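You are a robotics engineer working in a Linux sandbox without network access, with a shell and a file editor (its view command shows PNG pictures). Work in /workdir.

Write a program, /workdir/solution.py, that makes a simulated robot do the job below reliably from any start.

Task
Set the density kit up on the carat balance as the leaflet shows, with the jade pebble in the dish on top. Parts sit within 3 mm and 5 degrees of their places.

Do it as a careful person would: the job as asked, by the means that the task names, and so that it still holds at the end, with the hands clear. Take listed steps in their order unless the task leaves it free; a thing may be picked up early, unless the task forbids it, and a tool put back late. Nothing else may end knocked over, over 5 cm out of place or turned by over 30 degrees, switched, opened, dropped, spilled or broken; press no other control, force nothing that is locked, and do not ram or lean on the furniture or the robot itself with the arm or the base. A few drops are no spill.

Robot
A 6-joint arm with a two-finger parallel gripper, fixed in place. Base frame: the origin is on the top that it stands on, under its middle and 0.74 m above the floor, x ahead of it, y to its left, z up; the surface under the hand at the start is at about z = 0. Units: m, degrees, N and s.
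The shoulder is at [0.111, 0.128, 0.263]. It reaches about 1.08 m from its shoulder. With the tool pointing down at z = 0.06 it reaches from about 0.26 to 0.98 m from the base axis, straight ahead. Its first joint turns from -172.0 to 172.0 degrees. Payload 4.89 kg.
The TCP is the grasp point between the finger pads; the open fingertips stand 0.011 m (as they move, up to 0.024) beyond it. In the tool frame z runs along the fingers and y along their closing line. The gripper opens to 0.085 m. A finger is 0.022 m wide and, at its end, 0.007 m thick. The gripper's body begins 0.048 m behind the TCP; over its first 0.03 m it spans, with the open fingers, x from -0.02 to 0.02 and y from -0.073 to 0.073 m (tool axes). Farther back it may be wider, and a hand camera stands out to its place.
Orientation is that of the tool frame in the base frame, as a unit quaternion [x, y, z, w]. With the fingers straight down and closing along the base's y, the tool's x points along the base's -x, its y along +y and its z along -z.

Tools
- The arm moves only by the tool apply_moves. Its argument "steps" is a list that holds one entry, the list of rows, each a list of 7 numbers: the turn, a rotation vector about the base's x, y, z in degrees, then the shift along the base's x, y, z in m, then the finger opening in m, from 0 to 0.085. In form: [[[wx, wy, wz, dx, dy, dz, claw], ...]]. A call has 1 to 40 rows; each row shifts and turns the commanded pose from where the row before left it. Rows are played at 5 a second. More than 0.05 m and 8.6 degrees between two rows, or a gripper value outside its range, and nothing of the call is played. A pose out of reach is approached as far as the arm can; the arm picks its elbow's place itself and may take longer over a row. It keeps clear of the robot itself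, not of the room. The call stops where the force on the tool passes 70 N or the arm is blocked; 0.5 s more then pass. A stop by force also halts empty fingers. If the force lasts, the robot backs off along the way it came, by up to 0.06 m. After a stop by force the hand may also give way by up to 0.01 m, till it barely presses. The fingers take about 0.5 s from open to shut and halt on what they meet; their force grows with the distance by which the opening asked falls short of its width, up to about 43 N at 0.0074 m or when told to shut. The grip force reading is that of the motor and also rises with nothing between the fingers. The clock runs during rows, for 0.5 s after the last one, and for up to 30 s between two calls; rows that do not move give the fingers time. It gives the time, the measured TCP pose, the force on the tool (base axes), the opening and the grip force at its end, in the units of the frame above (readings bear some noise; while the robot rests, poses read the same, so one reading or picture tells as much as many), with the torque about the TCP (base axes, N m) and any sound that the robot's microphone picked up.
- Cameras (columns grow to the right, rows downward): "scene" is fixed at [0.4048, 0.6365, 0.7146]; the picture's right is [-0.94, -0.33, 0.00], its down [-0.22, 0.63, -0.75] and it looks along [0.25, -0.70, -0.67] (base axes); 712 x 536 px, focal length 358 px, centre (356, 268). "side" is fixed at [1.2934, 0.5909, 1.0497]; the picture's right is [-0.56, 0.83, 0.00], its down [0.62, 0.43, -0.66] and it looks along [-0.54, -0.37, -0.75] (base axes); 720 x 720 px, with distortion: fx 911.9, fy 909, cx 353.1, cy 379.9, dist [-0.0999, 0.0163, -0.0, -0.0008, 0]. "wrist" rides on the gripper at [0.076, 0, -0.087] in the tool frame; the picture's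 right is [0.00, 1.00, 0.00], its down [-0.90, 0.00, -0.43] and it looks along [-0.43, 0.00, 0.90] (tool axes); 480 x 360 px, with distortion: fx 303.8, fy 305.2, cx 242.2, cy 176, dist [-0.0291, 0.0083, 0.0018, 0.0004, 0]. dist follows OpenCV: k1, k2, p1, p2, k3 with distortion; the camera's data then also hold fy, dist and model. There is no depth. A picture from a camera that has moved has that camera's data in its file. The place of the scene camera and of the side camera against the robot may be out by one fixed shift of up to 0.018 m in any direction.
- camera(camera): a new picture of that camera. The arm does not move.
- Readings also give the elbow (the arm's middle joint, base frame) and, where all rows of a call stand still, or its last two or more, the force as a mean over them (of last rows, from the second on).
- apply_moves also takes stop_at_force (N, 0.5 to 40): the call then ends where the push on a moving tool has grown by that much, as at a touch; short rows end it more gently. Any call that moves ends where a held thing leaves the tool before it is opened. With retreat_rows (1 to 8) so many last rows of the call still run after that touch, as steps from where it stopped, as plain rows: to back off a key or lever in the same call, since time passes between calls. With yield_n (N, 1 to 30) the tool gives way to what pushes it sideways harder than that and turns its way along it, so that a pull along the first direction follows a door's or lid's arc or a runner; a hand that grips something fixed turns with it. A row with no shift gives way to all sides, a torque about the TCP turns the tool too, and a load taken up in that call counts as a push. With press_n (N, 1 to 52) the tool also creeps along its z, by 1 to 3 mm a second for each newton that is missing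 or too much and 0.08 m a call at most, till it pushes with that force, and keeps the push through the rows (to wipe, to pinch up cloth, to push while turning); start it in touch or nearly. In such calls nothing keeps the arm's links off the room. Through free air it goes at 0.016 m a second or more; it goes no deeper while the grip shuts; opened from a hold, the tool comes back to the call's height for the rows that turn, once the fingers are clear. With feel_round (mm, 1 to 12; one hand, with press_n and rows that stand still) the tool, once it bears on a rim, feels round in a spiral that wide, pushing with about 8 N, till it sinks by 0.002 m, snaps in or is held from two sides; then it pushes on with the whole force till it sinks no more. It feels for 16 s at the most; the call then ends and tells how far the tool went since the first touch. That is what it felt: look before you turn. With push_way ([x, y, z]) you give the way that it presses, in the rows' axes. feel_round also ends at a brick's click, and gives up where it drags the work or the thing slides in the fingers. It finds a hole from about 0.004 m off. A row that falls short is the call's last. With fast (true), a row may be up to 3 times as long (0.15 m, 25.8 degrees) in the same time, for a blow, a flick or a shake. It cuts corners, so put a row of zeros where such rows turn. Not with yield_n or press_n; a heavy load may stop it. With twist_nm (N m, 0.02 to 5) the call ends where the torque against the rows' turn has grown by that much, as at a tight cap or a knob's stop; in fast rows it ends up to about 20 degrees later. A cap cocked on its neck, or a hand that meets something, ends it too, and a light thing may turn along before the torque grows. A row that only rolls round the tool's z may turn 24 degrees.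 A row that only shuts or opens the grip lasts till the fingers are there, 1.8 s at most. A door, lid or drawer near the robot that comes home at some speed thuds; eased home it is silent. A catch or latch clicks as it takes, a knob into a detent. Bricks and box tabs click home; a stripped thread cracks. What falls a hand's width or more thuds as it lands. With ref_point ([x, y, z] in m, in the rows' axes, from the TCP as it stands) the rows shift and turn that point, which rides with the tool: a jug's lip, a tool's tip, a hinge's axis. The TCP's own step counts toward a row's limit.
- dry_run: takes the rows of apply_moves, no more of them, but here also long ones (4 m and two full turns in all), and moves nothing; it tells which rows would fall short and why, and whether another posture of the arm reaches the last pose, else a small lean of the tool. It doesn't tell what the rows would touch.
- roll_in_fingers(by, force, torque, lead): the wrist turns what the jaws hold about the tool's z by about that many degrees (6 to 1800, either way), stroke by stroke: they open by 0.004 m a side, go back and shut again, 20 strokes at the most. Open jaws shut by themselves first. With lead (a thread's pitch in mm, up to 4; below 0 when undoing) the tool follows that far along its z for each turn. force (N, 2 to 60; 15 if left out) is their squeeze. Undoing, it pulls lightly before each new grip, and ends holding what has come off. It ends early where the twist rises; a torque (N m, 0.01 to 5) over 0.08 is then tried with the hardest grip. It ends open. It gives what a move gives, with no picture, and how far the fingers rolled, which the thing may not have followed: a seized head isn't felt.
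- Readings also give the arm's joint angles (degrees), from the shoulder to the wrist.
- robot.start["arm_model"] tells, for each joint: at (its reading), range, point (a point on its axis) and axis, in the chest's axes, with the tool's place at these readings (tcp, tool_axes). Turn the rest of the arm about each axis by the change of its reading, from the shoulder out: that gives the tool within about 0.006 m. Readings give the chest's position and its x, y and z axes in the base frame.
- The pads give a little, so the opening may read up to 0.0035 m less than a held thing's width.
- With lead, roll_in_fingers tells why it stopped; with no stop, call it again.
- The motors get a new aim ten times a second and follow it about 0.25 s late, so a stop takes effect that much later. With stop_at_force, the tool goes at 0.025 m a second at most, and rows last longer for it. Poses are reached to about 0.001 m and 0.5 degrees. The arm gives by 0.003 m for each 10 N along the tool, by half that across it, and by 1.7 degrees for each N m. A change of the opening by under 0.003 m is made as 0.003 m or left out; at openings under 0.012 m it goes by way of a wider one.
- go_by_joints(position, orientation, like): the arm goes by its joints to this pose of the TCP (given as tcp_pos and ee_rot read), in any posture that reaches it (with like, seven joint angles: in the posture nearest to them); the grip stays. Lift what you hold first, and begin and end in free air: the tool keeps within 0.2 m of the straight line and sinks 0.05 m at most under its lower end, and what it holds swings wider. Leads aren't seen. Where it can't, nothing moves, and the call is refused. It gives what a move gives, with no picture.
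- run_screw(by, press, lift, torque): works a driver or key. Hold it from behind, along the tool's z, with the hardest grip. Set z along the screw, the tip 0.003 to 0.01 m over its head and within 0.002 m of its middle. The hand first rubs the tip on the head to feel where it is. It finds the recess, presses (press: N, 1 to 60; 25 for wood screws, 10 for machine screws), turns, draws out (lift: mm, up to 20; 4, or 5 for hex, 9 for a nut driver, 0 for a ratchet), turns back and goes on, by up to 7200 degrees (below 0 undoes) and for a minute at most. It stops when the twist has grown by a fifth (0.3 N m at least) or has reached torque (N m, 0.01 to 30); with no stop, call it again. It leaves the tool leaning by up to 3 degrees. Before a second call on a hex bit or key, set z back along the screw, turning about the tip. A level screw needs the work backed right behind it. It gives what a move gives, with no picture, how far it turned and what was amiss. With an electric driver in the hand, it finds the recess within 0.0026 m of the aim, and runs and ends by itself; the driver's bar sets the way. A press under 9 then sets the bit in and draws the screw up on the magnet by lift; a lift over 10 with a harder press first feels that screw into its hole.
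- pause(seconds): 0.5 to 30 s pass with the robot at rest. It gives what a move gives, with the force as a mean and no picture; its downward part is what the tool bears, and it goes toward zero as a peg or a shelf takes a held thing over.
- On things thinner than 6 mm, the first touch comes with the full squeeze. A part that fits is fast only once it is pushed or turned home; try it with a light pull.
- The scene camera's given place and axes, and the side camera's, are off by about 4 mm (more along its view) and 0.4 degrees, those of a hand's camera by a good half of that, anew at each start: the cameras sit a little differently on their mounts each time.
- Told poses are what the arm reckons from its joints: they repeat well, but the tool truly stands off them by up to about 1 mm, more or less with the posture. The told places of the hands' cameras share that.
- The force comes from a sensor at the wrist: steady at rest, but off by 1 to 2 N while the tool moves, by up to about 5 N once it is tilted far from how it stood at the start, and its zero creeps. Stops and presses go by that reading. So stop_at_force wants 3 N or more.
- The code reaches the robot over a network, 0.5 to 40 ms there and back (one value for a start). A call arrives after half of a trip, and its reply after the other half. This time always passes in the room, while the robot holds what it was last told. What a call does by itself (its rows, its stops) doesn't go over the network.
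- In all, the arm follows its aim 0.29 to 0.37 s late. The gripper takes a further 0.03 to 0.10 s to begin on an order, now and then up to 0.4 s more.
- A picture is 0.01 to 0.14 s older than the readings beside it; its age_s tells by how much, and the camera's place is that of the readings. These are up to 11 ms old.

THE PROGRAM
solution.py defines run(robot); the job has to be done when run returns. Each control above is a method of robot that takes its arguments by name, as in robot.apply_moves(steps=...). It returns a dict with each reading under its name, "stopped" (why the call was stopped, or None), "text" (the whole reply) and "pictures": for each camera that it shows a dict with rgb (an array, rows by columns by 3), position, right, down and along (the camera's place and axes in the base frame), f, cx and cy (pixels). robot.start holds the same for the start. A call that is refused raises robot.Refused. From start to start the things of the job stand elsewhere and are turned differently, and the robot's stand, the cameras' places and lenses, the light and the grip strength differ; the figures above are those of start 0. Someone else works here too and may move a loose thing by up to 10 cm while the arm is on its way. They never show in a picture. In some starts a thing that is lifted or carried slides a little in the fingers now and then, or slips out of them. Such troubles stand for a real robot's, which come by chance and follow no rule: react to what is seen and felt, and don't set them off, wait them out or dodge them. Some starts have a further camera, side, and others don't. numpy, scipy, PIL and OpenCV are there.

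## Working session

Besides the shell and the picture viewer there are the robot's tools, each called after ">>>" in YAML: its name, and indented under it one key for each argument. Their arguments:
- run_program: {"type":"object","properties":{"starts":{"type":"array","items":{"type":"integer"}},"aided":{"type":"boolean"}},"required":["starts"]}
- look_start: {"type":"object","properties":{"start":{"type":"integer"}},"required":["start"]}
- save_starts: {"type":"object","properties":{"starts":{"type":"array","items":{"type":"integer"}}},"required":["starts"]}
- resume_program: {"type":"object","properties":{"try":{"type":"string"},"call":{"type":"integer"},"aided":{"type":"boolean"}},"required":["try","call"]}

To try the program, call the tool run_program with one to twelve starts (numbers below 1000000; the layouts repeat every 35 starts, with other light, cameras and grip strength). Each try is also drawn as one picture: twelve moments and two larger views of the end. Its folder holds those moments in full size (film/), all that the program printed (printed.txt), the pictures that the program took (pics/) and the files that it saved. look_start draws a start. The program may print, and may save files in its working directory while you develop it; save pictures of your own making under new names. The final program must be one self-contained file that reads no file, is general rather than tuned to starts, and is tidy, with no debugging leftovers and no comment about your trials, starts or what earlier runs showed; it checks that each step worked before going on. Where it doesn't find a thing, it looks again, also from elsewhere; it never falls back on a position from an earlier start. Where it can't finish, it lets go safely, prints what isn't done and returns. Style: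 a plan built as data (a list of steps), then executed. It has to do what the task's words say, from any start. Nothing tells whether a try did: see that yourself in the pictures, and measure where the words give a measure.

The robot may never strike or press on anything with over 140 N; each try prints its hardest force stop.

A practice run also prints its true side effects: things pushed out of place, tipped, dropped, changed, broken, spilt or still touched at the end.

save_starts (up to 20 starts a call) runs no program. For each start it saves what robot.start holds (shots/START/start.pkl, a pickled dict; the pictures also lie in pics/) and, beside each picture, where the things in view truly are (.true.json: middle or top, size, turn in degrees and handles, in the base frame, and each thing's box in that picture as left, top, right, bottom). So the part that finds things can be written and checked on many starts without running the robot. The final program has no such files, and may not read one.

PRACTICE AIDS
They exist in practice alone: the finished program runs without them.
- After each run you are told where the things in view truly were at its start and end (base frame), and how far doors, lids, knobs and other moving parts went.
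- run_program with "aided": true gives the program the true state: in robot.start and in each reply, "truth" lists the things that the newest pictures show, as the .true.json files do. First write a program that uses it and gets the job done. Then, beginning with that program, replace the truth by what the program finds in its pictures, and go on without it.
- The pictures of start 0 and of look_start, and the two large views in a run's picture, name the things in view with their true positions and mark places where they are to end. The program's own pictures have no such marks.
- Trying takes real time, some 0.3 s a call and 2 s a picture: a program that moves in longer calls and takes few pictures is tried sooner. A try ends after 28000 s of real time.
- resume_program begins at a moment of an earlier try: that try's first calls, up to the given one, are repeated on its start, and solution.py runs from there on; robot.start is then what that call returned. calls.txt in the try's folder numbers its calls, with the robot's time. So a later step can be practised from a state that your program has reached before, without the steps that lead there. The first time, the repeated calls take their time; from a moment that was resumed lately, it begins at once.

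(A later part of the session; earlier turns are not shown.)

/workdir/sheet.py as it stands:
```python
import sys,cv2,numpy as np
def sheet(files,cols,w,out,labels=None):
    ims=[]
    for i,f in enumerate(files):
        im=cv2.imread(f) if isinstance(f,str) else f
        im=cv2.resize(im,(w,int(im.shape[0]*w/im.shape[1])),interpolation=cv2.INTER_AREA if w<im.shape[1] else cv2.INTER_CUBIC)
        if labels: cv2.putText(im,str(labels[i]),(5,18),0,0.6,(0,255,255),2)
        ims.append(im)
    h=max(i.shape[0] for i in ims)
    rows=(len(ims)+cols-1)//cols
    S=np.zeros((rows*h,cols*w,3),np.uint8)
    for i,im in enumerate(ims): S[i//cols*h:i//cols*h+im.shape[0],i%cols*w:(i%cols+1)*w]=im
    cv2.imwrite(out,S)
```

View /workdir/v/s1.png

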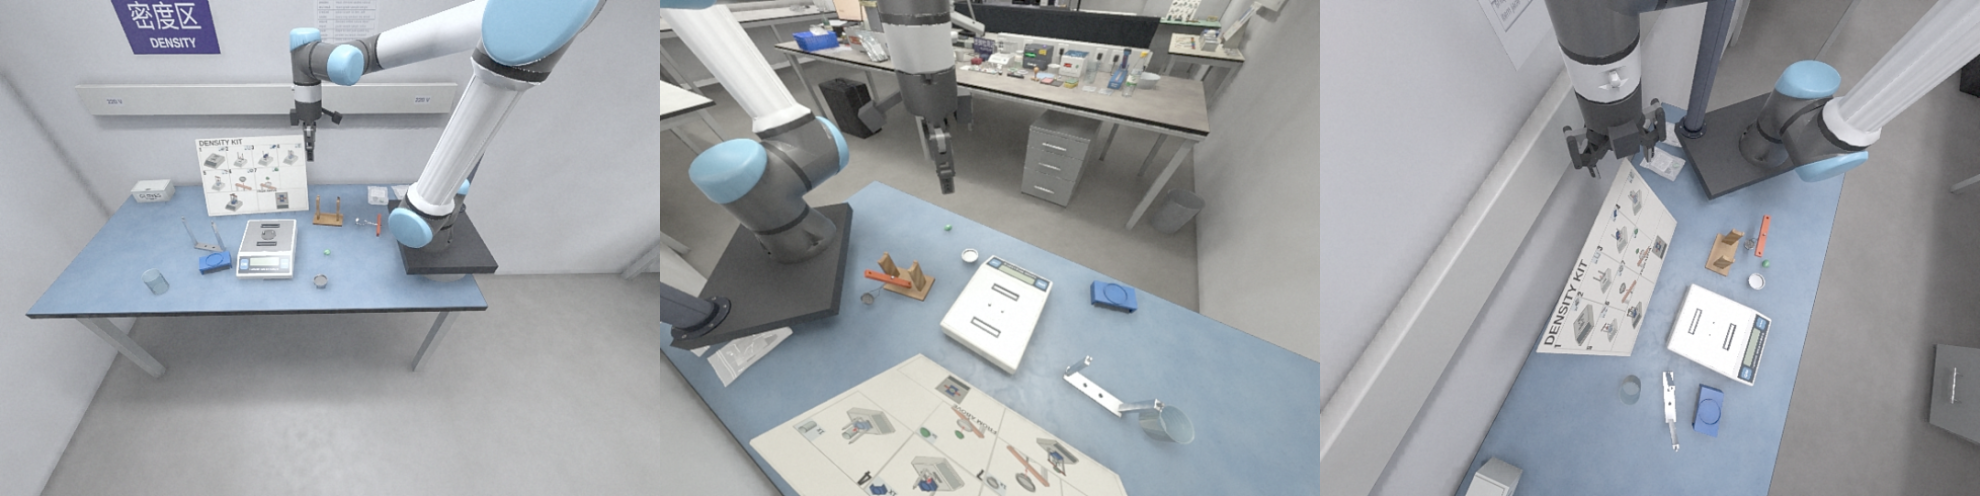

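```bash
cd /workdir; mkdir -p src
cat > src/a_geom.py <<'E'
"""Sets the density kit up on the carat balance, as its leaflet shows.

Every part is found by fitting the edges of a small 3D model to pictures of the
hand camera. Grips and paths are picked against the same models, and each part
is measured in the fingers before it is seated and on the balance afterwards.
"""
import itertools
from dataclasses import dataclass, field

import cv2
import numpy as np
from scipy import ndimage
from scipy.spatial.transform import Rotation

PI = np.pi
DEG = PI / 180
MM = 0.001
UP = np.array([0.0, 0.0, 1.0])


class Trouble(Exception):
    """A step did not work out; the message says what was seen or felt."""


# ---------------------------------------------------------------- poses

def pose(position=(0, 0, 0), turn=(0, 0, 0)):
    """A 4x4 pose from a position and a rotation vector."""
    T = np.eye(4)
    T[:3, :3] = cv2.Rodrigues(np.array(turn, float))[0]
    T[:3, 3] = position
    return T


def flat(x=0.0, y=0.0, z=0.0, yaw=0.0):
    return pose((x, y, z), (0, 0, yaw))


def inverse(T):
    out = np.eye(4)
    out[:3, :3] = T[:3, :3].T
    out[:3, 3] = -T[:3, :3].T @ T[:3, 3]
    return out


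def carry(T, points):
    return np.asarray(points, float) @ T[:3, :3].T + T[:3, 3]


def shifted(T, shift):
    out = T.copy()
    out[:3, 3] += shift
    return out


def rotvec(R):
    return Rotation.from_matrix(R[:3, :3]).as_rotvec()


def yaw_of(T):
    return np.arctan2(T[1, 0], T[0, 0])


def tilt_of(T):
    return np.arccos(np.clip(T[2, 2], -1, 1))


def wrap(angle):
    return (angle + PI) % (2 * PI) - PI


def unit(v):
    return v / np.maximum(np.linalg.norm(v, axis=-1, keepdims=True), 1e-12)


def between(A, B, share):
    out = pose(turn=share * rotvec(B[:3, :3] @ A[:3, :3].T)) @ A
    out[:3, 3] = A[:3, 3] + share * (B[:3, 3] - A[:3, 3])
    return out


TOOL_DOWN = np.diag([-1.0, 1.0, -1.0, 1.0])


def tool_pose(position, yaw, pitch=0.0, roll=0.0):
    """The tool pointing down, turned by yaw; a pitch below 0 swings the fingers away from the camera."""
    return flat(*position, yaw) @ pose(turn=(0, pitch, 0)) @ pose(turn=(roll, 0, 0)) @ TOOL_DOWN


# ---------------------------------------------------------------- shapes

def box(x, y, z, frame=np.eye(4)):
    """A solid box from its three ranges: (pose, half sizes, is round)."""
    spans = np.array([x, y, z], float)
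    return frame @ pose(spans.mean(1)), np.abs(spans[:, 1] - spans[:, 0]) / 2, False


def rod(x, y, z, radius):
    """A solid upright cylinder."""
    return pose((x, y, np.mean(z))), np.array([radius, radius, abs(z[1] - z[0]) / 2]), True


def span(half, middle=0.0):
    return middle - half, middle + half


class Solids:
    """Boxes and cylinders packed for distance and line-of-sight tests."""

    def __init__(self, solids):
        self.count = len(solids)
        self.axes = np.array([s[0][:3, :3] for s in solids]).reshape(-1, 3, 3)
        self.centre = np.array([s[0][:3, 3] for s in solids]).reshape(-1, 3)
        self.half = np.array([s[1] for s in solids]).reshape(-1, 3)
        self.round = np.array([s[2] for s in solids], bool)

    def _local(self, points):
        every = points @ self.axes.transpose(1, 0, 2).reshape(3, -1)
        return every.reshape(len(points), -1, 3) - np.einsum('kij,ki->kj', self.axes, self.centre)

    def distance(self, points):
        if not self.count:
            return np.full(len(points), 1.0)
        local = self._local(points)
        q = np.abs(local) - self.half
        q[:, self.round, 0] = np.hypot(local[:, self.round, 0], local[:, self.round, 1]) - self.half[self.round, 0]
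        q[:, self.round, 1] = -1.0
        outside = np.maximum(q, 0)
        return (np.sqrt(np.einsum('nki,nki->nk', outside, outside)) + np.minimum(q.max(2), 0)).min(1)

    def hide(self, eye, points, shrink=0.3 * MM):
        """Which points have a solid between them and the eye."""
        if not self.count or not len(points):
            return np.zeros(len(points), bool)
        start = self._local(eye[None])
        way = self._local(points) - start
        way[np.abs(way) < 1e-9] = 1e-9
        half = self.half - shrink
        one, two = (-half - start) / way, (half - start) / way
        enter, leave = np.minimum(one, two).max(2), np.maximum(one, two).min(2)
        a = (way[..., :2] ** 2).sum(2)
        b = (way[..., :2] * start[..., :2]).sum(2)
        root = b * b - a * ((start[..., :2] ** 2).sum(2) - half[:, 0] ** 2)
        reach = np.sqrt(np.maximum(root, 0))
        enter = np.where(self.round, np.maximum(enter, (-b - reach) / a), enter)
        leave = np.where(self.round, np.minimum(leave, (-b + reach) / a), leave)
        return ((enter < leave) & (enter < 1) & (leave > 0)).any(1)


def placed(solids, T):
    return [(T @ S, half, is_round) for S, half, is_round in solids]


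def balls_in(solids):
    """Balls (x, y, z, radius) that fill the solids."""
    balls = []
    for S, half, is_round in solids:
        radius = min(half.min(), 0.01)
        step = max(1.3 * radius, 0.008)
        ticks = [np.linspace(radius - h, h - radius, 1 + int(np.ceil(2 * (h - radius) / step))) for h in half]
        if is_round:
            rim = half[0] - radius
            turns = np.linspace(0, 2 * PI, max(1, int(np.ceil(2 * PI * rim / step))), endpoint=False)
            grid = [(rim * np.cos(a), rim * np.sin(a), z) for a in turns for z in ticks[2]]
        else:
            grid = list(itertools.product(*ticks))
        balls.append(np.c_[carry(S, grid), np.full(len(grid), radius)])
    return np.vstack(balls)
E
cat > src/c_arm.py <<'E'


# ---------------------------------------------------------------- the arm and the hand

OPEN = 0.085
STAND = [box((-0.135, 0.145), (-0.225, 0.135), (0.07, 0.1)), rod(0, 0, (0, 0.07), 0.115),
         rod(-0.08, -0.177, (0.1, 1.5), 0.03), rod(0.06, 0, (0.1, 0.34), 0.07)]


def fingertip(opening):
    """How far the fingertips stand beyond the TCP at this opening."""
    return np.sqrt(0.057 ** 2 - (opening / 2 - 0.005) ** 2) - 0.0322


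def hand_balls(opening):
    """Balls (x, y, z, radius) that cover the fingers, the gripper and its camera, in the tool frame."""
    half, tip = opening / 2, fingertip(opening)
    knuckle = np.array([half + 0.007, tip - 0.043])
    elbow = np.array([half + 0.024, tip - 0.05])
    crank = np.array([np.interp(opening, [0, 0.02, 0.058, OPEN], [0.054, 0.058, 0.065, 0.067]),
                      np.interp(opening, [0, 0.02, 0.058, OPEN], [-0.066, -0.072, -0.083, -0.092])])
    side = [(x, half + 0.0035, tip - back, 0.0035) for x in (-0.008, 0, 0.008) for back in (0.003, 0.009)]
    side += [(x, half + 0.007, tip - back, 0.007) for x in (-0.005, 0.005) for back in (0.014, 0.024, 0.034)]
    for share in np.linspace(0, 1, 6):
        side += [(x, *(knuckle + share * ((0.0127, -0.083) - knuckle)), 0.008) for x in (-0.012, 0, 0.012)]
    for share in np.linspace(0, 1, 5):
        side += [(x, *(elbow + share * (crank - elbow)), 0.008) for x in (-0.008, 0.008)]
    side += [(0, 0.01, -0.069, 0.021), (0, 0.023, -0.087, 0.022), (0.012, 0.01, -0.095, 0.022),
             (-0.012, 0.01, -0.095, 0.022)]
    side += [(-0.048, 0.009, z, 0.012) for z in (-0.093, -0.105, -0.118)]
    middle = [(0, 0, z, 0.041) for z in np.arange(-0.125, -0.25, -0.024)]
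    middle += [(0.083, 0, -0.102, 0.027), (0.05, 0, -0.125, 0.014), (-0.042, 0, -0.185, 0.01)]
    return np.array(side + [(x, -y, z, r) for x, y, z, r in side] + middle)


class Arm:
    """Closed-form kinematics of the six-joint arm, elbow up, with sizes from the robot's own model."""

    def __init__(self, start):
        model = start['arm_model']
        point = np.array(model['point']) + start['chest position']
        axis = np.array(model['axis'])
        self.hub = point[0]
        self.limits = np.array(model['range'])[[0, 1, 3, 4, 5, 6]] * DEG
        self.limits += np.array([4, 4, 0, 6, 0, 6])[:, None] * DEG * (1, -1)
        self.limits[2] = 12 * DEG, self.limits[2, 1] - 4 * DEG
        self.limits[4] = 20 * DEG, 160 * DEG
        self.offset = (point[5] - self.hub) @ axis[1]
        self.upper = np.linalg.norm(np.cross(point[3] - point[1], axis[1]))
        self.fore = np.linalg.norm(np.cross(point[4] - point[3], axis[1]))
        self.neck = (point[5] - point[6]) @ axis[5]
        self.tool = (np.array(model['tcp']) + start['chest position'] - point[5]) @ axis[6]

    def wrist(self, T):
        return T[..., :3, 3] - self.tool * T[..., :3, 2]

    def solve(self, Ts):
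        """For a stack of tool poses: joint angles, whether each is in range, and balls along the links."""
        x, z = Ts[:, :3, 0], Ts[:, :3, 2]
        wrist = self.wrist(Ts) - self.hub
        radius = np.hypot(wrist[:, 0], wrist[:, 1])
        swing = wrap(np.arctan2(wrist[:, 1], wrist[:, 0]) - np.arcsin(np.clip(self.offset / radius, -1, 1)))
        ahead = np.c_[np.cos(swing), np.sin(swing), 0 * swing]
        left = np.cross(UP, ahead)
        back = unit(np.cross(left, z))
        neck = wrist + self.neck * back
        out, up = (neck * ahead).sum(1), neck[:, 2]
        cosine = (out ** 2 + up ** 2 - self.upper ** 2 - self.fore ** 2) / (2 * self.upper * self.fore)
        bend = np.arccos(np.clip(cosine, -1, 1))
        lean = np.arctan2(out, up) - np.arctan2(self.fore * np.sin(bend), self.upper + self.fore * np.cos(bend))
        pitch = np.arctan2(back[:, 2], -(back * ahead).sum(1))
        roll = np.arctan2((np.cross(back, x) * z).sum(1), (back * x).sum(1))
        joints = np.c_[swing, lean, bend, lean + bend - pitch, np.arccos(np.clip((left * z).sum(1), -1, 1)), roll]
        fine = ((joints > self.limits[:, 0]) & (joints < self.limits[:, 1])).all(1) & (radius > self.offset + 0.03)
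        elbow = self.upper * (np.sin(lean)[:, None] * ahead + np.cos(lean)[:, None] * UP)
        hinge = neck - self.offset * left
        links = [(elbow + s * (hinge - elbow), 0.05) for s in np.linspace(0, 1, 9)]
        links += [(hinge + s * left, 0.048) for s in (-0.02, 0.04, 0.09, 0.13)]
        links += [(neck + s * back, 0.046) for s in (0.02, -0.035, -0.07)] + [(wrist - 0.02 * z, 0.046)]
        links += [(s * elbow + self.offset * left, 0.065) for s in (0.4, 0.6, 0.8, 1.0)]
        balls = np.stack([np.c_[p + self.hub, np.full(len(Ts), r)] for p, r in links], 1)
        shoulder = np.stack([s * elbow + self.offset * left + self.hub for s in (0, 0.15, 0.3, 0.45, 0.6)], 1)
        return joints, fine, balls, shoulder

    def clearance(self, Ts, balls, solids):
        """The least gap at each tool pose between the arm with these tool balls and the solids; -1 out of reach."""
        Ts = np.asarray(Ts)
        _, fine, links, shoulder = self.solve(Ts)
        gaps = np.full(len(Ts), -1.0)
        for part in np.array_split(np.flatnonzero(fine), 1 + len(Ts) // 40):
            if not len(part):
                continue
            tool = np.einsum('nij,bj->nbi', Ts[part, :3, :3], balls[:, :3]) + Ts[part, None, :3, 3]
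            centres = np.concatenate([tool, links[part, :, :3]], 1)
            radii = np.r_[balls[:, 3], links[0, :, 3] + 0.005]
            gap = (solids.distance(centres.reshape(-1, 3)).reshape(len(part), -1) - radii).min(1)
            own = np.linalg.norm(tool[:, :, None] - shoulder[part, None], axis=3).min(2) - balls[:, 3] - 0.075
            gaps[part] = np.minimum(gap, own.min(1))
        return gaps

    def _polar(self, T):
        """A tool pose as the wrist's radius, bearing and height, the tool's heading, and its lean."""
        wrist = self.wrist(T) - self.hub
        joints = self.solve(T[None])[0][0]
        axis = np.cross(-UP, T[:3, 2])
        lean = unit(axis) * np.arccos(np.clip(-T[2, 2], -1, 1))
        heading = yaw_of(pose(turn=-lean) @ T @ TOOL_DOWN)
        heading = joints[0] - joints[5] + wrap(heading - joints[0] + joints[5])
        bearing = joints[0] + wrap(np.arctan2(wrist[1], wrist[0]) - joints[0])
        return np.r_[np.hypot(*wrist[:2]), bearing, wrist[2], heading, flat(yaw=-heading)[:3, :3] @ lean]

    def _from_polar(self, state):
        radius, bearing, height, heading = state[:4]
        T = flat(yaw=heading) @ pose(turn=state[4:]) @ TOOL_DOWN
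        T[:3, 3] = self.hub + (radius * np.cos(bearing), radius * np.sin(bearing), height) + self.tool * T[:3, 2]
        return T

    def route(self, A, B, height, inner=0.0):
        """Poses from A up to the wrist height given, round the base, and down to B."""
        a, b = self._polar(A), self._polar(B)
        corners = [a]
        for end in (a, b):
            corner = end.copy()
            corner[2] = max(end[2], height - self.hub[2])
            longest = np.sqrt(max((self.upper + self.fore - 0.02) ** 2 - (corner[2] + 0.03) ** 2, 0.01)) + self.neck
            if corner[2] > end[2]:
                corner[0] = min(max(end[0], inner), longest)
            corners.append(corner)
        corners.append(b)
        path = [A]
        for one, two in zip(corners, corners[1:]):
            change = np.abs(two - one)
            count = int(np.ceil(max((change[0] + change[2] + change[1] * max(one[0], two[0])) / 0.02,
                                    (change[3] + change[4:].sum()) / (6 * DEG))))
            path += [self._from_polar(one + (two - one) * (i + 1) / count) for i in range(count)]
        return path


def line(A, B, step=0.008):
    """Poses along the straight way from A to B, both included."""
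    count = int(np.ceil(max(np.linalg.norm(B[:3, 3] - A[:3, 3]) / step,
                            np.linalg.norm(rotvec(B[:3, :3] @ A[:3, :3].T)) / (4 * DEG), 1)))
    return [between(A, B, i / count) for i in range(count + 1)]


def timed(path, speed):
    """The path resampled to one pose a row, easing in and out; speed is in metres a row."""
    steps = [max(np.linalg.norm(B[:3, 3] - A[:3, 3]) / speed,
                 np.linalg.norm(rotvec(B[:3, :3] @ A[:3, :3].T)) / (8 * DEG), 1e-6) for A, B in zip(path, path[1:])]
    along = np.r_[0, np.cumsum(steps)]
    count = int(np.ceil(along[-1])) + 3
    pace = np.minimum(np.minimum(np.arange(count) + 1, count - np.arange(count)), 3.0)
    index = np.interp(along[-1] * np.cumsum(pace) / pace.sum(), along, np.arange(len(path)))
    whole = np.minimum(index.astype(int), len(path) - 2)
    return [between(path[i], path[i + 1], at - i) for i, at in zip(whole, index)]
E
cat > src/x_collect.py <<'E'
import pickle
def run(robot):
    arm=Arm(robot.start); print(vars(arm))
    T={t['name']:t for t in robot.start['truth']}
    sol=list(STAND)+[box((-2,2),(-2,2),(-0.1,0))]
    for n,t in T.items():
        F=flat(*t['centre'],t['yaw']*DEG); h=np.array(t['size'])/2
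        if n=='leaflet':
            G=F@pose((0,-0.0965,-0.133),(-32*DEG,0,0)); sol.append(box(span(0.21),(0,0.01),(0,0.315),G))
        else: sol.append((F,h,False))
    sol.append(box((-2,2),(-0.6,-0.40),(0,2)))
    W=Solids(sol)
    def meas(r):
        X=np.eye(4);X[:3,:3]=Rotation.from_quat(r['ee_rot']).as_matrix();X[:3,3]=r['tcp_pos'];return X
    st={'cmd':meas(robot.start),'w':OPEN}
    print(arm.solve(st['cmd'][None])[0]/DEG)
    def go(B,w=OPEN):
        balls=hand_balls(OPEN)
        for h in [0,0.3,0.35,0.4,0.45,0.5,0.55,0.6]:
            path=arm.route(st['cmd'],B,h,0.3)
            if len(path)<2: path=path*2
            if arm.clearance(path,balls,W).min()>0.012: break
        else: return None
        rows=[]
        for X in timed(path,0.045):
            rows.append([*(rotvec(X[:3,:3]@st['cmd'][:3,:3].T)/DEG),*(X[:3,3]-st['cmd'][:3,3]),w]); st['cmd']=X
        rows+=[[0]*6+[w]]*2
        for i in range(0,len(rows),40):
            r=robot.apply_moves(steps=[[[float(v) for v in row] for row in rows[i:i+40]]])
            if r['stopped']: print('STOP',r['text'])
        M=meas(r); print('err',((M[:3,3]-B[:3,3])*1000).round(1),(rotvec(M[:3,:3]@B[:3,:3].T)/DEG).round(2),r['mean force'], [k for k in r if 'short' in k])
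        return r
    out=[]
    def look(name,target,yaw,pitch,dist,w=OPEN):
        B=tool_pose((0,0,0),yaw*DEG,pitch*DEG)
        B[:3,3]=np.array(target)-dist*(B[:3,:3]@unit(np.array([-0.35,0,0.93])))-B[:3,:3]@[0.076,0,-0.087]
        if arm.clearance([B],hand_balls(OPEN),W)[0]<0.014: return
        r=go(B,w)
        if r is None: return
        c=robot.camera(camera='wrist')
        out.append(dict(name=name,pic=c['pictures']['wrist'],tool=meas(r),cmd=B,w=r['gripper_width'],yaw=yaw,pitch=pitch,dist=dist))
    def around(name,target,sets):
        for pitch,dist,yaws in sets:
            for yaw in yaws: look(name,target,yaw,pitch,dist)
    A=range(-165,180,45); Bq=range(-165,180,90); C=list(range(150,-180,-60))
    around('balance',(0.6,-0.015,0.07),[(0,0.15,A),(-25,0.2,C),(10,0.3,Bq)])
    around('frame',(0.807,-0.066,0.08),[(0,0.23,[-111,-66,-21,24,69,114,159]),(-30,0.22,[69,24,-21,-66,-111,-156])])
    around('framelow',(0.807,-0.066,0.01),[(0,0.17,[-111,69])])
    around('frametop',(0.759,-0.047,0.14),[(0,0.14,[-111,-21,69,159]),(-30,0.15,[69,-21,-111])])
    around('bridge',(0.806,0.062,0.02),[(0,0.17,A),(-30,0.18,C)])
    around('cup',(0.878,0.182,0.05),[(0,0.17,A),(-30,0.2,C)])
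    around('dish',(0.419,0.089,0.012),[(0,0.15,A),(-30,0.16,C),(-45,0.2,C)])
    around('hanger',(0.324,0.176,0.07),[(0,0.18,A),(-30,0.18,C),(-45,0.2,[151,61,-29,-119])])
    around('pebble',(0.26,-0.017,0.01),[(0,0.16,A)])
    around('rest',(0.38,-0.045,0.06),[(0,0.22,Bq)])
    around('plate',(0.13,0.1,0.1),[(0,0.3,[-150,-170,170])])
    around('plate',(0.13,-0.2,0.1),[(0,0.3,[-170,170,130])])
    around('leaflet',(0.52,-0.23,0.15),[(0,0.45,[-90,-45,0,-135])])
    for w in (0.06,0.046,0.03,0.018,0.008,0.0): look('fingers',(0.6,-0.015,0.07),0,0,0.2,w)
    pickle.dump(out,open('out.pkl','wb'))
E
cat src/a_geom.py src/c_arm.py src/x_collect.py > solution.py
```

```text
(no output)
```

>>> run_program:
  starts: [0]
  aided: true

```text
start 0: the program ran to its end; ended at 342 s after 199 calls; force stops 0; side effects: none; picture: runs/006_start0/film.png
truly, at the start (base frame, m): weighing frame middle [0.807, -0.066, 0.072], turned 159.0 degrees; beaker bridge middle [0.806, 0.062, 0.018], turned -136.0 degrees; density cup middle [0.878, 0.182, 0.035], turned -30.0 degrees; basket hanger middle [0.324, 0.176, 0.053], turned 61.0 degrees; weighing dish middle [0.419, 0.089, 0.011], turned 36.0 degrees; jade pebble middle [0.26, -0.017, 0.008], turned -126.0 degrees; leaflet middle [0.522, -0.23, 0.133], turned -176.0 degrees; carat balance middle [0.6, 0.017, 0.04], turned 180.0 degrees; hanger rest middle [0.38, -0.045, 0.056], turned 180.0 degrees
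truly, at the end (base frame, m): weighing frame middle [0.807, -0.066, 0.072], turned 159.0 degrees; beaker bridge middle [0.806, 0.062, 0.018], turned -136.0 degrees; density cup middle [0.878, 0.182, 0.035], turned -30.0 degrees; basket hanger middle [0.324, 0.176, 0.053], turned 61.0 degrees; weighing dish middle [0.419, 0.089, 0.011], turned 36.0 degrees; jade pebble middle [0.26, -0.017, 0.008], turned -126.0 degrees; carat balance middle [0.6, 0.017, 0.04], turned 180.0 degrees; leaflet middle [0.522, -0.23, 0.133], turned -176.0 degrees; hanger rest middle [0.38, -0.045, 0.056], turned 180.0 degrees
.41, -0.72, -0.16] []
err [-0.9 -0.2  0. ] [-0.11  0.03 -0.02] [-0.3, -0.8, -0.2] []
err [-0.9 -0.3 -0.1] [-0.23 -0.03  0.06] [0.18, -1.12, 0.03] []
err [-1.1 -1.1 -0.5] [-0.14 -0.21  0.1 ] [0.6, -0.73, -0.2] []
err [-0.7 -0.6 -0.7] [-0.07 -0.09 -0.05] [0.74, -0.71, -0.14] []
err [-0.7 -0.7 -0.1] [ 0.19 -0.17  0.09] [0.25, -0.8, -0.11] []
err [-0.8 -0.5 -0.6] [-0.1   0.14  0.21] [0.32, -1.16, -0.65] []
err [-0.5 -0.5 -0.3] [ 0.36 -0.13  0.28] [-0.62, -0.31, -0.32] []
err [-0.3 -0.1  0.1] [0.1  0.06 0.16] [0.21, -0.83, -0.29] []
err [-0.1 -0.4 -0.3] [0.05 0.25 0.11] [0.17, -0.71, -0.64] []
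err [-0.3 -0.3 -0.3] [-0.08  0.14 -0.02] [-0.39, -0.76, -0.34] []
err [-0.1 -0.7 -0.6] [0.21 0.14 0.06] [0.19, -0.72, -0.12] []
err [-0.1 -0.1 -0.6] [-0.02  0.26  0.26] [1.04, -1.13, 0.02] []
err [-0.8 -0.5 -0.2] [-0.18  0.14  0.21] [0.28, -0.62, -0.24] []
err [ 0.  -0.4 -0.6] [-0.11  0.03  0.09] [0.3, -0.27, 0.25] []
err [-0.2  0.1  0.2] [0.09 0.09 0.22] [-0.55, 0.53, -0.45] []
err [-0.4 -0.6  0. ] [ 0.08 -0.05  0.49] [0.03, 0.07, 0.39] []
err [-0.5 -1.1  0.2] [-0.14  0.04  0.08] [0.89, -0.93, -0.62] []
err [-0.2 -0.9  0.3] [-0.18 -0.18 -0.04] [0.21, -1.05, -1.34] []
err [-0.6 -0.4 -0.2] [-0.16 -0.16  0.17] [-0.84, -0.06, -0.35] []
err [-0.4 -0.9 -0.1] [0.05 0.06 0.02] [-1.12, 0.95, 0.81] []
err [-0.2 -0.9  0. ] [ 0.03 -0.19  0.07] [0.76, -1.79, -1.63] []
err [-0.1 -0.7  0.2] [ 0.01  0.04 -0.  ] [-0.57, -0.66, -0.84] []
err [-0.3 -1.2 -0.6] [-0.23 -0.03  0.4 ] [0.33, 0.07, -0.11] []
err [ 0.6 -0.1 -0.5] [-0.18  0.14  0.21] [0.21, -0.62, -0.37] []
err [ 0.   0.5 -0.6] [-0.1  -0.13  0.06] [0.36, -0.43, -0.42] []
err [-1.1  0.  -0.7] [0.16 0.02 0.11] [0.54, -0.28, -0.25] []
err [-0.3 -0.2 -0.4] [-0.22 -0.13  0.21] [1.0, -0.23, -0.87] []
err [-1.  -0.1  0.3] [-0.12 -0.1   0.24] [0.82, 0.09, -0.65] []
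err [-0.7 -0.2  0.1] [ 0.1  -0.05  0.31] [0.38, 0.03, -0.67] []
err [-0.1  0.3 -0.5] [-0.    0.16  0.16] [0.28, -0.31, -0.26] []
err [-0.7 -0.3 -0.5] [0.15 0.06 0.33] [0.49, 0.04, -0.55] []
err [-0.7 -0.3 -0.8] [0.23 0.23 0.  ] [0.54, -0.16, -0.34] []
err [-0.4  0.5 -0.7] [0.06 0.15 0.18] [0.48, -0.91, -0.36] []
err [-0.2 -0.1  0.1] [ 0.    0.23 -0.11] [0.72, -0.28, -0.26] []
err [-0.3 -0.1  0.1] [0.   0.23 0.46] [0.88, -0.1, -0.26] []
err [-0.2 -0.1  0.1] [0.   0.23 0.46] [0.94, -0.05, -0.28] []
err [-0.2 -0.1  0. ] [0.   0.23 0.46] [0.92, -0.04, -0.24] []
err [-0.2 -0.1  0. ] [0.   0.23 0.46] [0.92, -0.02, -0.24] []
err [-0.2 -0.1 -0.1] [0.   0.23 0.46] [0.9, -0.02, -0.24] []
```

```bash
cd /workdir; head -8 runs/006_start0/printed.txt; grep -c STOP runs/006_start0/printed.txt; python3 -c "
import pickle,collections
from sheet import *
from scipy.spatial.transform import Rotation as Rot
D=pickle.load(open('runs/006_start0/out.pkl','rb'))
print(collections.Counter(d['name'] for d in D))
for i,d in enumerate(D): print(i,d['name'],d['yaw'],d['pitch'],end=' | ')
M=[]
for d in D:
    p=d['pic'];C=np.eye(4);C[:3,:3]=np.array([p['right'],p['down'],p['along']]).T;C[:3,3]=p['position']
    X=np.linalg.inv(d['tool'])@C; M.append(np.r_[X[:3,3]*1000,Rot.from_matrix(X[:3,:3]).as_euler('ZXY',degrees=True)])
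M=np.array(M);print();print(M.mean(0).round(3),M.std(0).round(3))
"
```

```text
{'hub': array([ 5.990e-02, -2.000e-04,  2.631e-01]), 'limits': array([[-2.89724656,  2.89724656],
       [-1.58824962,  1.88495559],
       [ 0.20943951,  2.7925268 ],
       [-1.04719755,  4.6600291 ],
       [ 0.34906585,  2.7925268 ],
       [-2.94960644,  2.94960644]]), 'offset': np.float64(0.13399768), 'upper': np.float64(0.42501051867568446), 'fore': np.float64(0.39206204256429666), 'neck': np.float64(0.10005780000000002), 'tool': np.float64(0.2420781)}
[[-21.44285228   0.21033778 107.44820751 107.65854529  90.
  -21.44285228]]
0
Counter({'balance': 17, 'hanger': 15, 'bridge': 12, 'cup': 12, 'frame': 10, 'dish': 10, 'frametop': 6, 'fingers': 6, 'rest': 4, 'leaflet': 4, 'plate': 3})
0 balance -165 0 | 1 balance -120 0 | 2 balance -75 0 | 3 balance -30 0 | 4 balance 15 0 | 5 balance 60 0 | 6 balance 105 0 | 7 balance 150 0 | 8 balance 90 -25 | 9 balance 30 -25 | 10 balance -30 -25 | 11 balance -90 -25 | 12 balance -150 -25 | 13 balance -165 10 | 14 balance -75 10 | 15 balance 15 10 | 16 balance 105 10 | 17 frame -111 0 | 18 frame -66 0 | 19 frame -21 0 | 20 frame 24 0 | 21 frame 69 0 | 22 frame 114 0 | 23 frame 24 -30 | 24 frame -21 -30 | 25 frame -66 -30 | 26 frame -111 -30 | 27 frametop -111 0 | 28 frametop -21 0 | 29 frametop 69 0 | 30 frametop 69 -30 | 31 frametop -21 -30 | 32 frametop -111 -30 | 33 bridge -165 0 | 34 bridge -120 0 | 35 bridge -75 0 | 36 bridge -30 0 | 37 bridge 15 0 | 38 bridge 60 0 | 39 bridge 105 0 | 40 bridge 150 0 | 41 bridge 150 -30 | 42 bridge -30 -30 | 43 bridge -90 -30 | 44 bridge -150 -30 | 45 cup -165 0 | 46 cup -120 0 | 47 cup -75 0 | 48 cup -30 0 | 49 cup 15 0 | 50 cup 60 0 | 51 cup 105 0 | 52 cup 150 0 | 53 cup 90 -30 | 54 cup 30 -30 | 55 cup -30 -30 |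 56 cup -90 -30 | 57 dish -165 0 | 58 dish -120 0 | 59 dish -75 0 | 60 dish -30 0 | 61 dish 15 0 | 62 dish 60 0 | 63 dish 105 0 | 64 dish 150 0 | 65 dish -90 -30 | 66 dish -150 -30 | 67 hanger -120 0 | 68 hanger -75 0 | 69 hanger -30 0 | 70 hanger 15 0 | 71 hanger 60 0 | 72 hanger 105 0 | 73 hanger 150 0 | 74 hanger 150 -30 | 75 hanger 90 -30 | 76 hanger -30 -30 | 77 hanger -90 -30 | 78 hanger -150 -30 | 79 hanger 151 -45 | 80 hanger -29 -45 | 81 hanger -119 -45 | 82 rest -165 0 | 83 rest -75 0 | 84 rest 15 0 | 85 rest 105 0 | 86 plate -170 0 | 87 plate 170 0 | 88 plate 130 0 | 89 leaflet -90 0 | 90 leaflet -45 0 | 91 leaflet 0 0 | 92 leaflet -135 0 | 93 fingers 0 0 | 94 fingers 0 0 | 95 fingers 0 0 | 96 fingers 0 0 | 97 fingers 0 0 | 98 fingers 0 0 | 
[ 7.5576e+01 -6.6000e-02 -8.7298e+01  8.9997e+01 -2.5487e+01  1.7000e-02] [0.654 0.692 0.243 0.059 0.069 0.076]
```

```bash
cd /workdir; python3 -c "
import pickle,collections
from sheet import *
from scipy.spatial.transform import Rotation as Rot
D=pickle.load(open('runs/006_start0/out.pkl','rb'))
A=[];b=[]
for d in D:
    p=d['pic'];C=np.eye(4);C[:3,:3]=np.array([p['right'],p['down'],p['along']]).T;C[:3,3]=p['position']
    Rm=Rot.from_euler('ZXY',[89.997,-25.487,0.017],degrees=True).as_matrix()
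    R=C[:3,:3]@Rm.T
    A.append(np.c_[R,np.eye(3)]);b.append((C[:3,3]-d['tool'][:3,3])*1000)
A=np.array(A);b=np.array(b)
x=np.linalg.lstsq(A.reshape(-1,6),b.ravel(),rcond=None)[0];print(x)
r=b-A@x;print(r.std(0))
for i in range(0,99,6): print(D[i]['name'],D[i]['yaw'],r[i].round(2))
ids=[26,23,32,30,44,42,54,66,80,81,79,11]
sheet([cv2.resize(D[i]['pic']['rgb'][30:320,80:400,::-1],None,fx=2,fy=2,interpolation=cv2.INTER_CUBIC) for i in ids],4,490,'v/s1.png',ids)
"
```

```text
[ 7.57283939e+01 -2.03338805e-02 -8.70031285e+01  4.09694622e-01
 -7.80292905e-01  3.42885035e-01]
[0.16020724 0.15215139 0.17813827]
balance -165 [ 0.04  0.03 -0.06]
balance 105 [-0.01  0.14  0.16]
balance -150 [0.02 0.17 0.22]
frame -66 [ 0.14 -0.15  0.13]
frame -21 [ 0.31 -0.2   0.41]
frametop 69 [0.22 0.01 0.23]
bridge -30 [0.11 0.05 0.22]
bridge -30 [ 0.07 -0.34 -0.15]
cup -30 [-0.19 -0.22  0.19]
cup 30 [ 0.1  -0.09 -0.09]
dish -30 [-0.07  0.18  0.01]
dish -150 [-0.2  -0.11 -0.15]
hanger 105 [ 0.22 -0.06 -0.09]
hanger -150 [ 0.12 -0.32 -0.26]
rest 15 [-0.11  0.03  0.09]
leaflet -45 [-0.14 -0.28 -0.06]
fingers 0 [-0.08  0.04  0.19]
```

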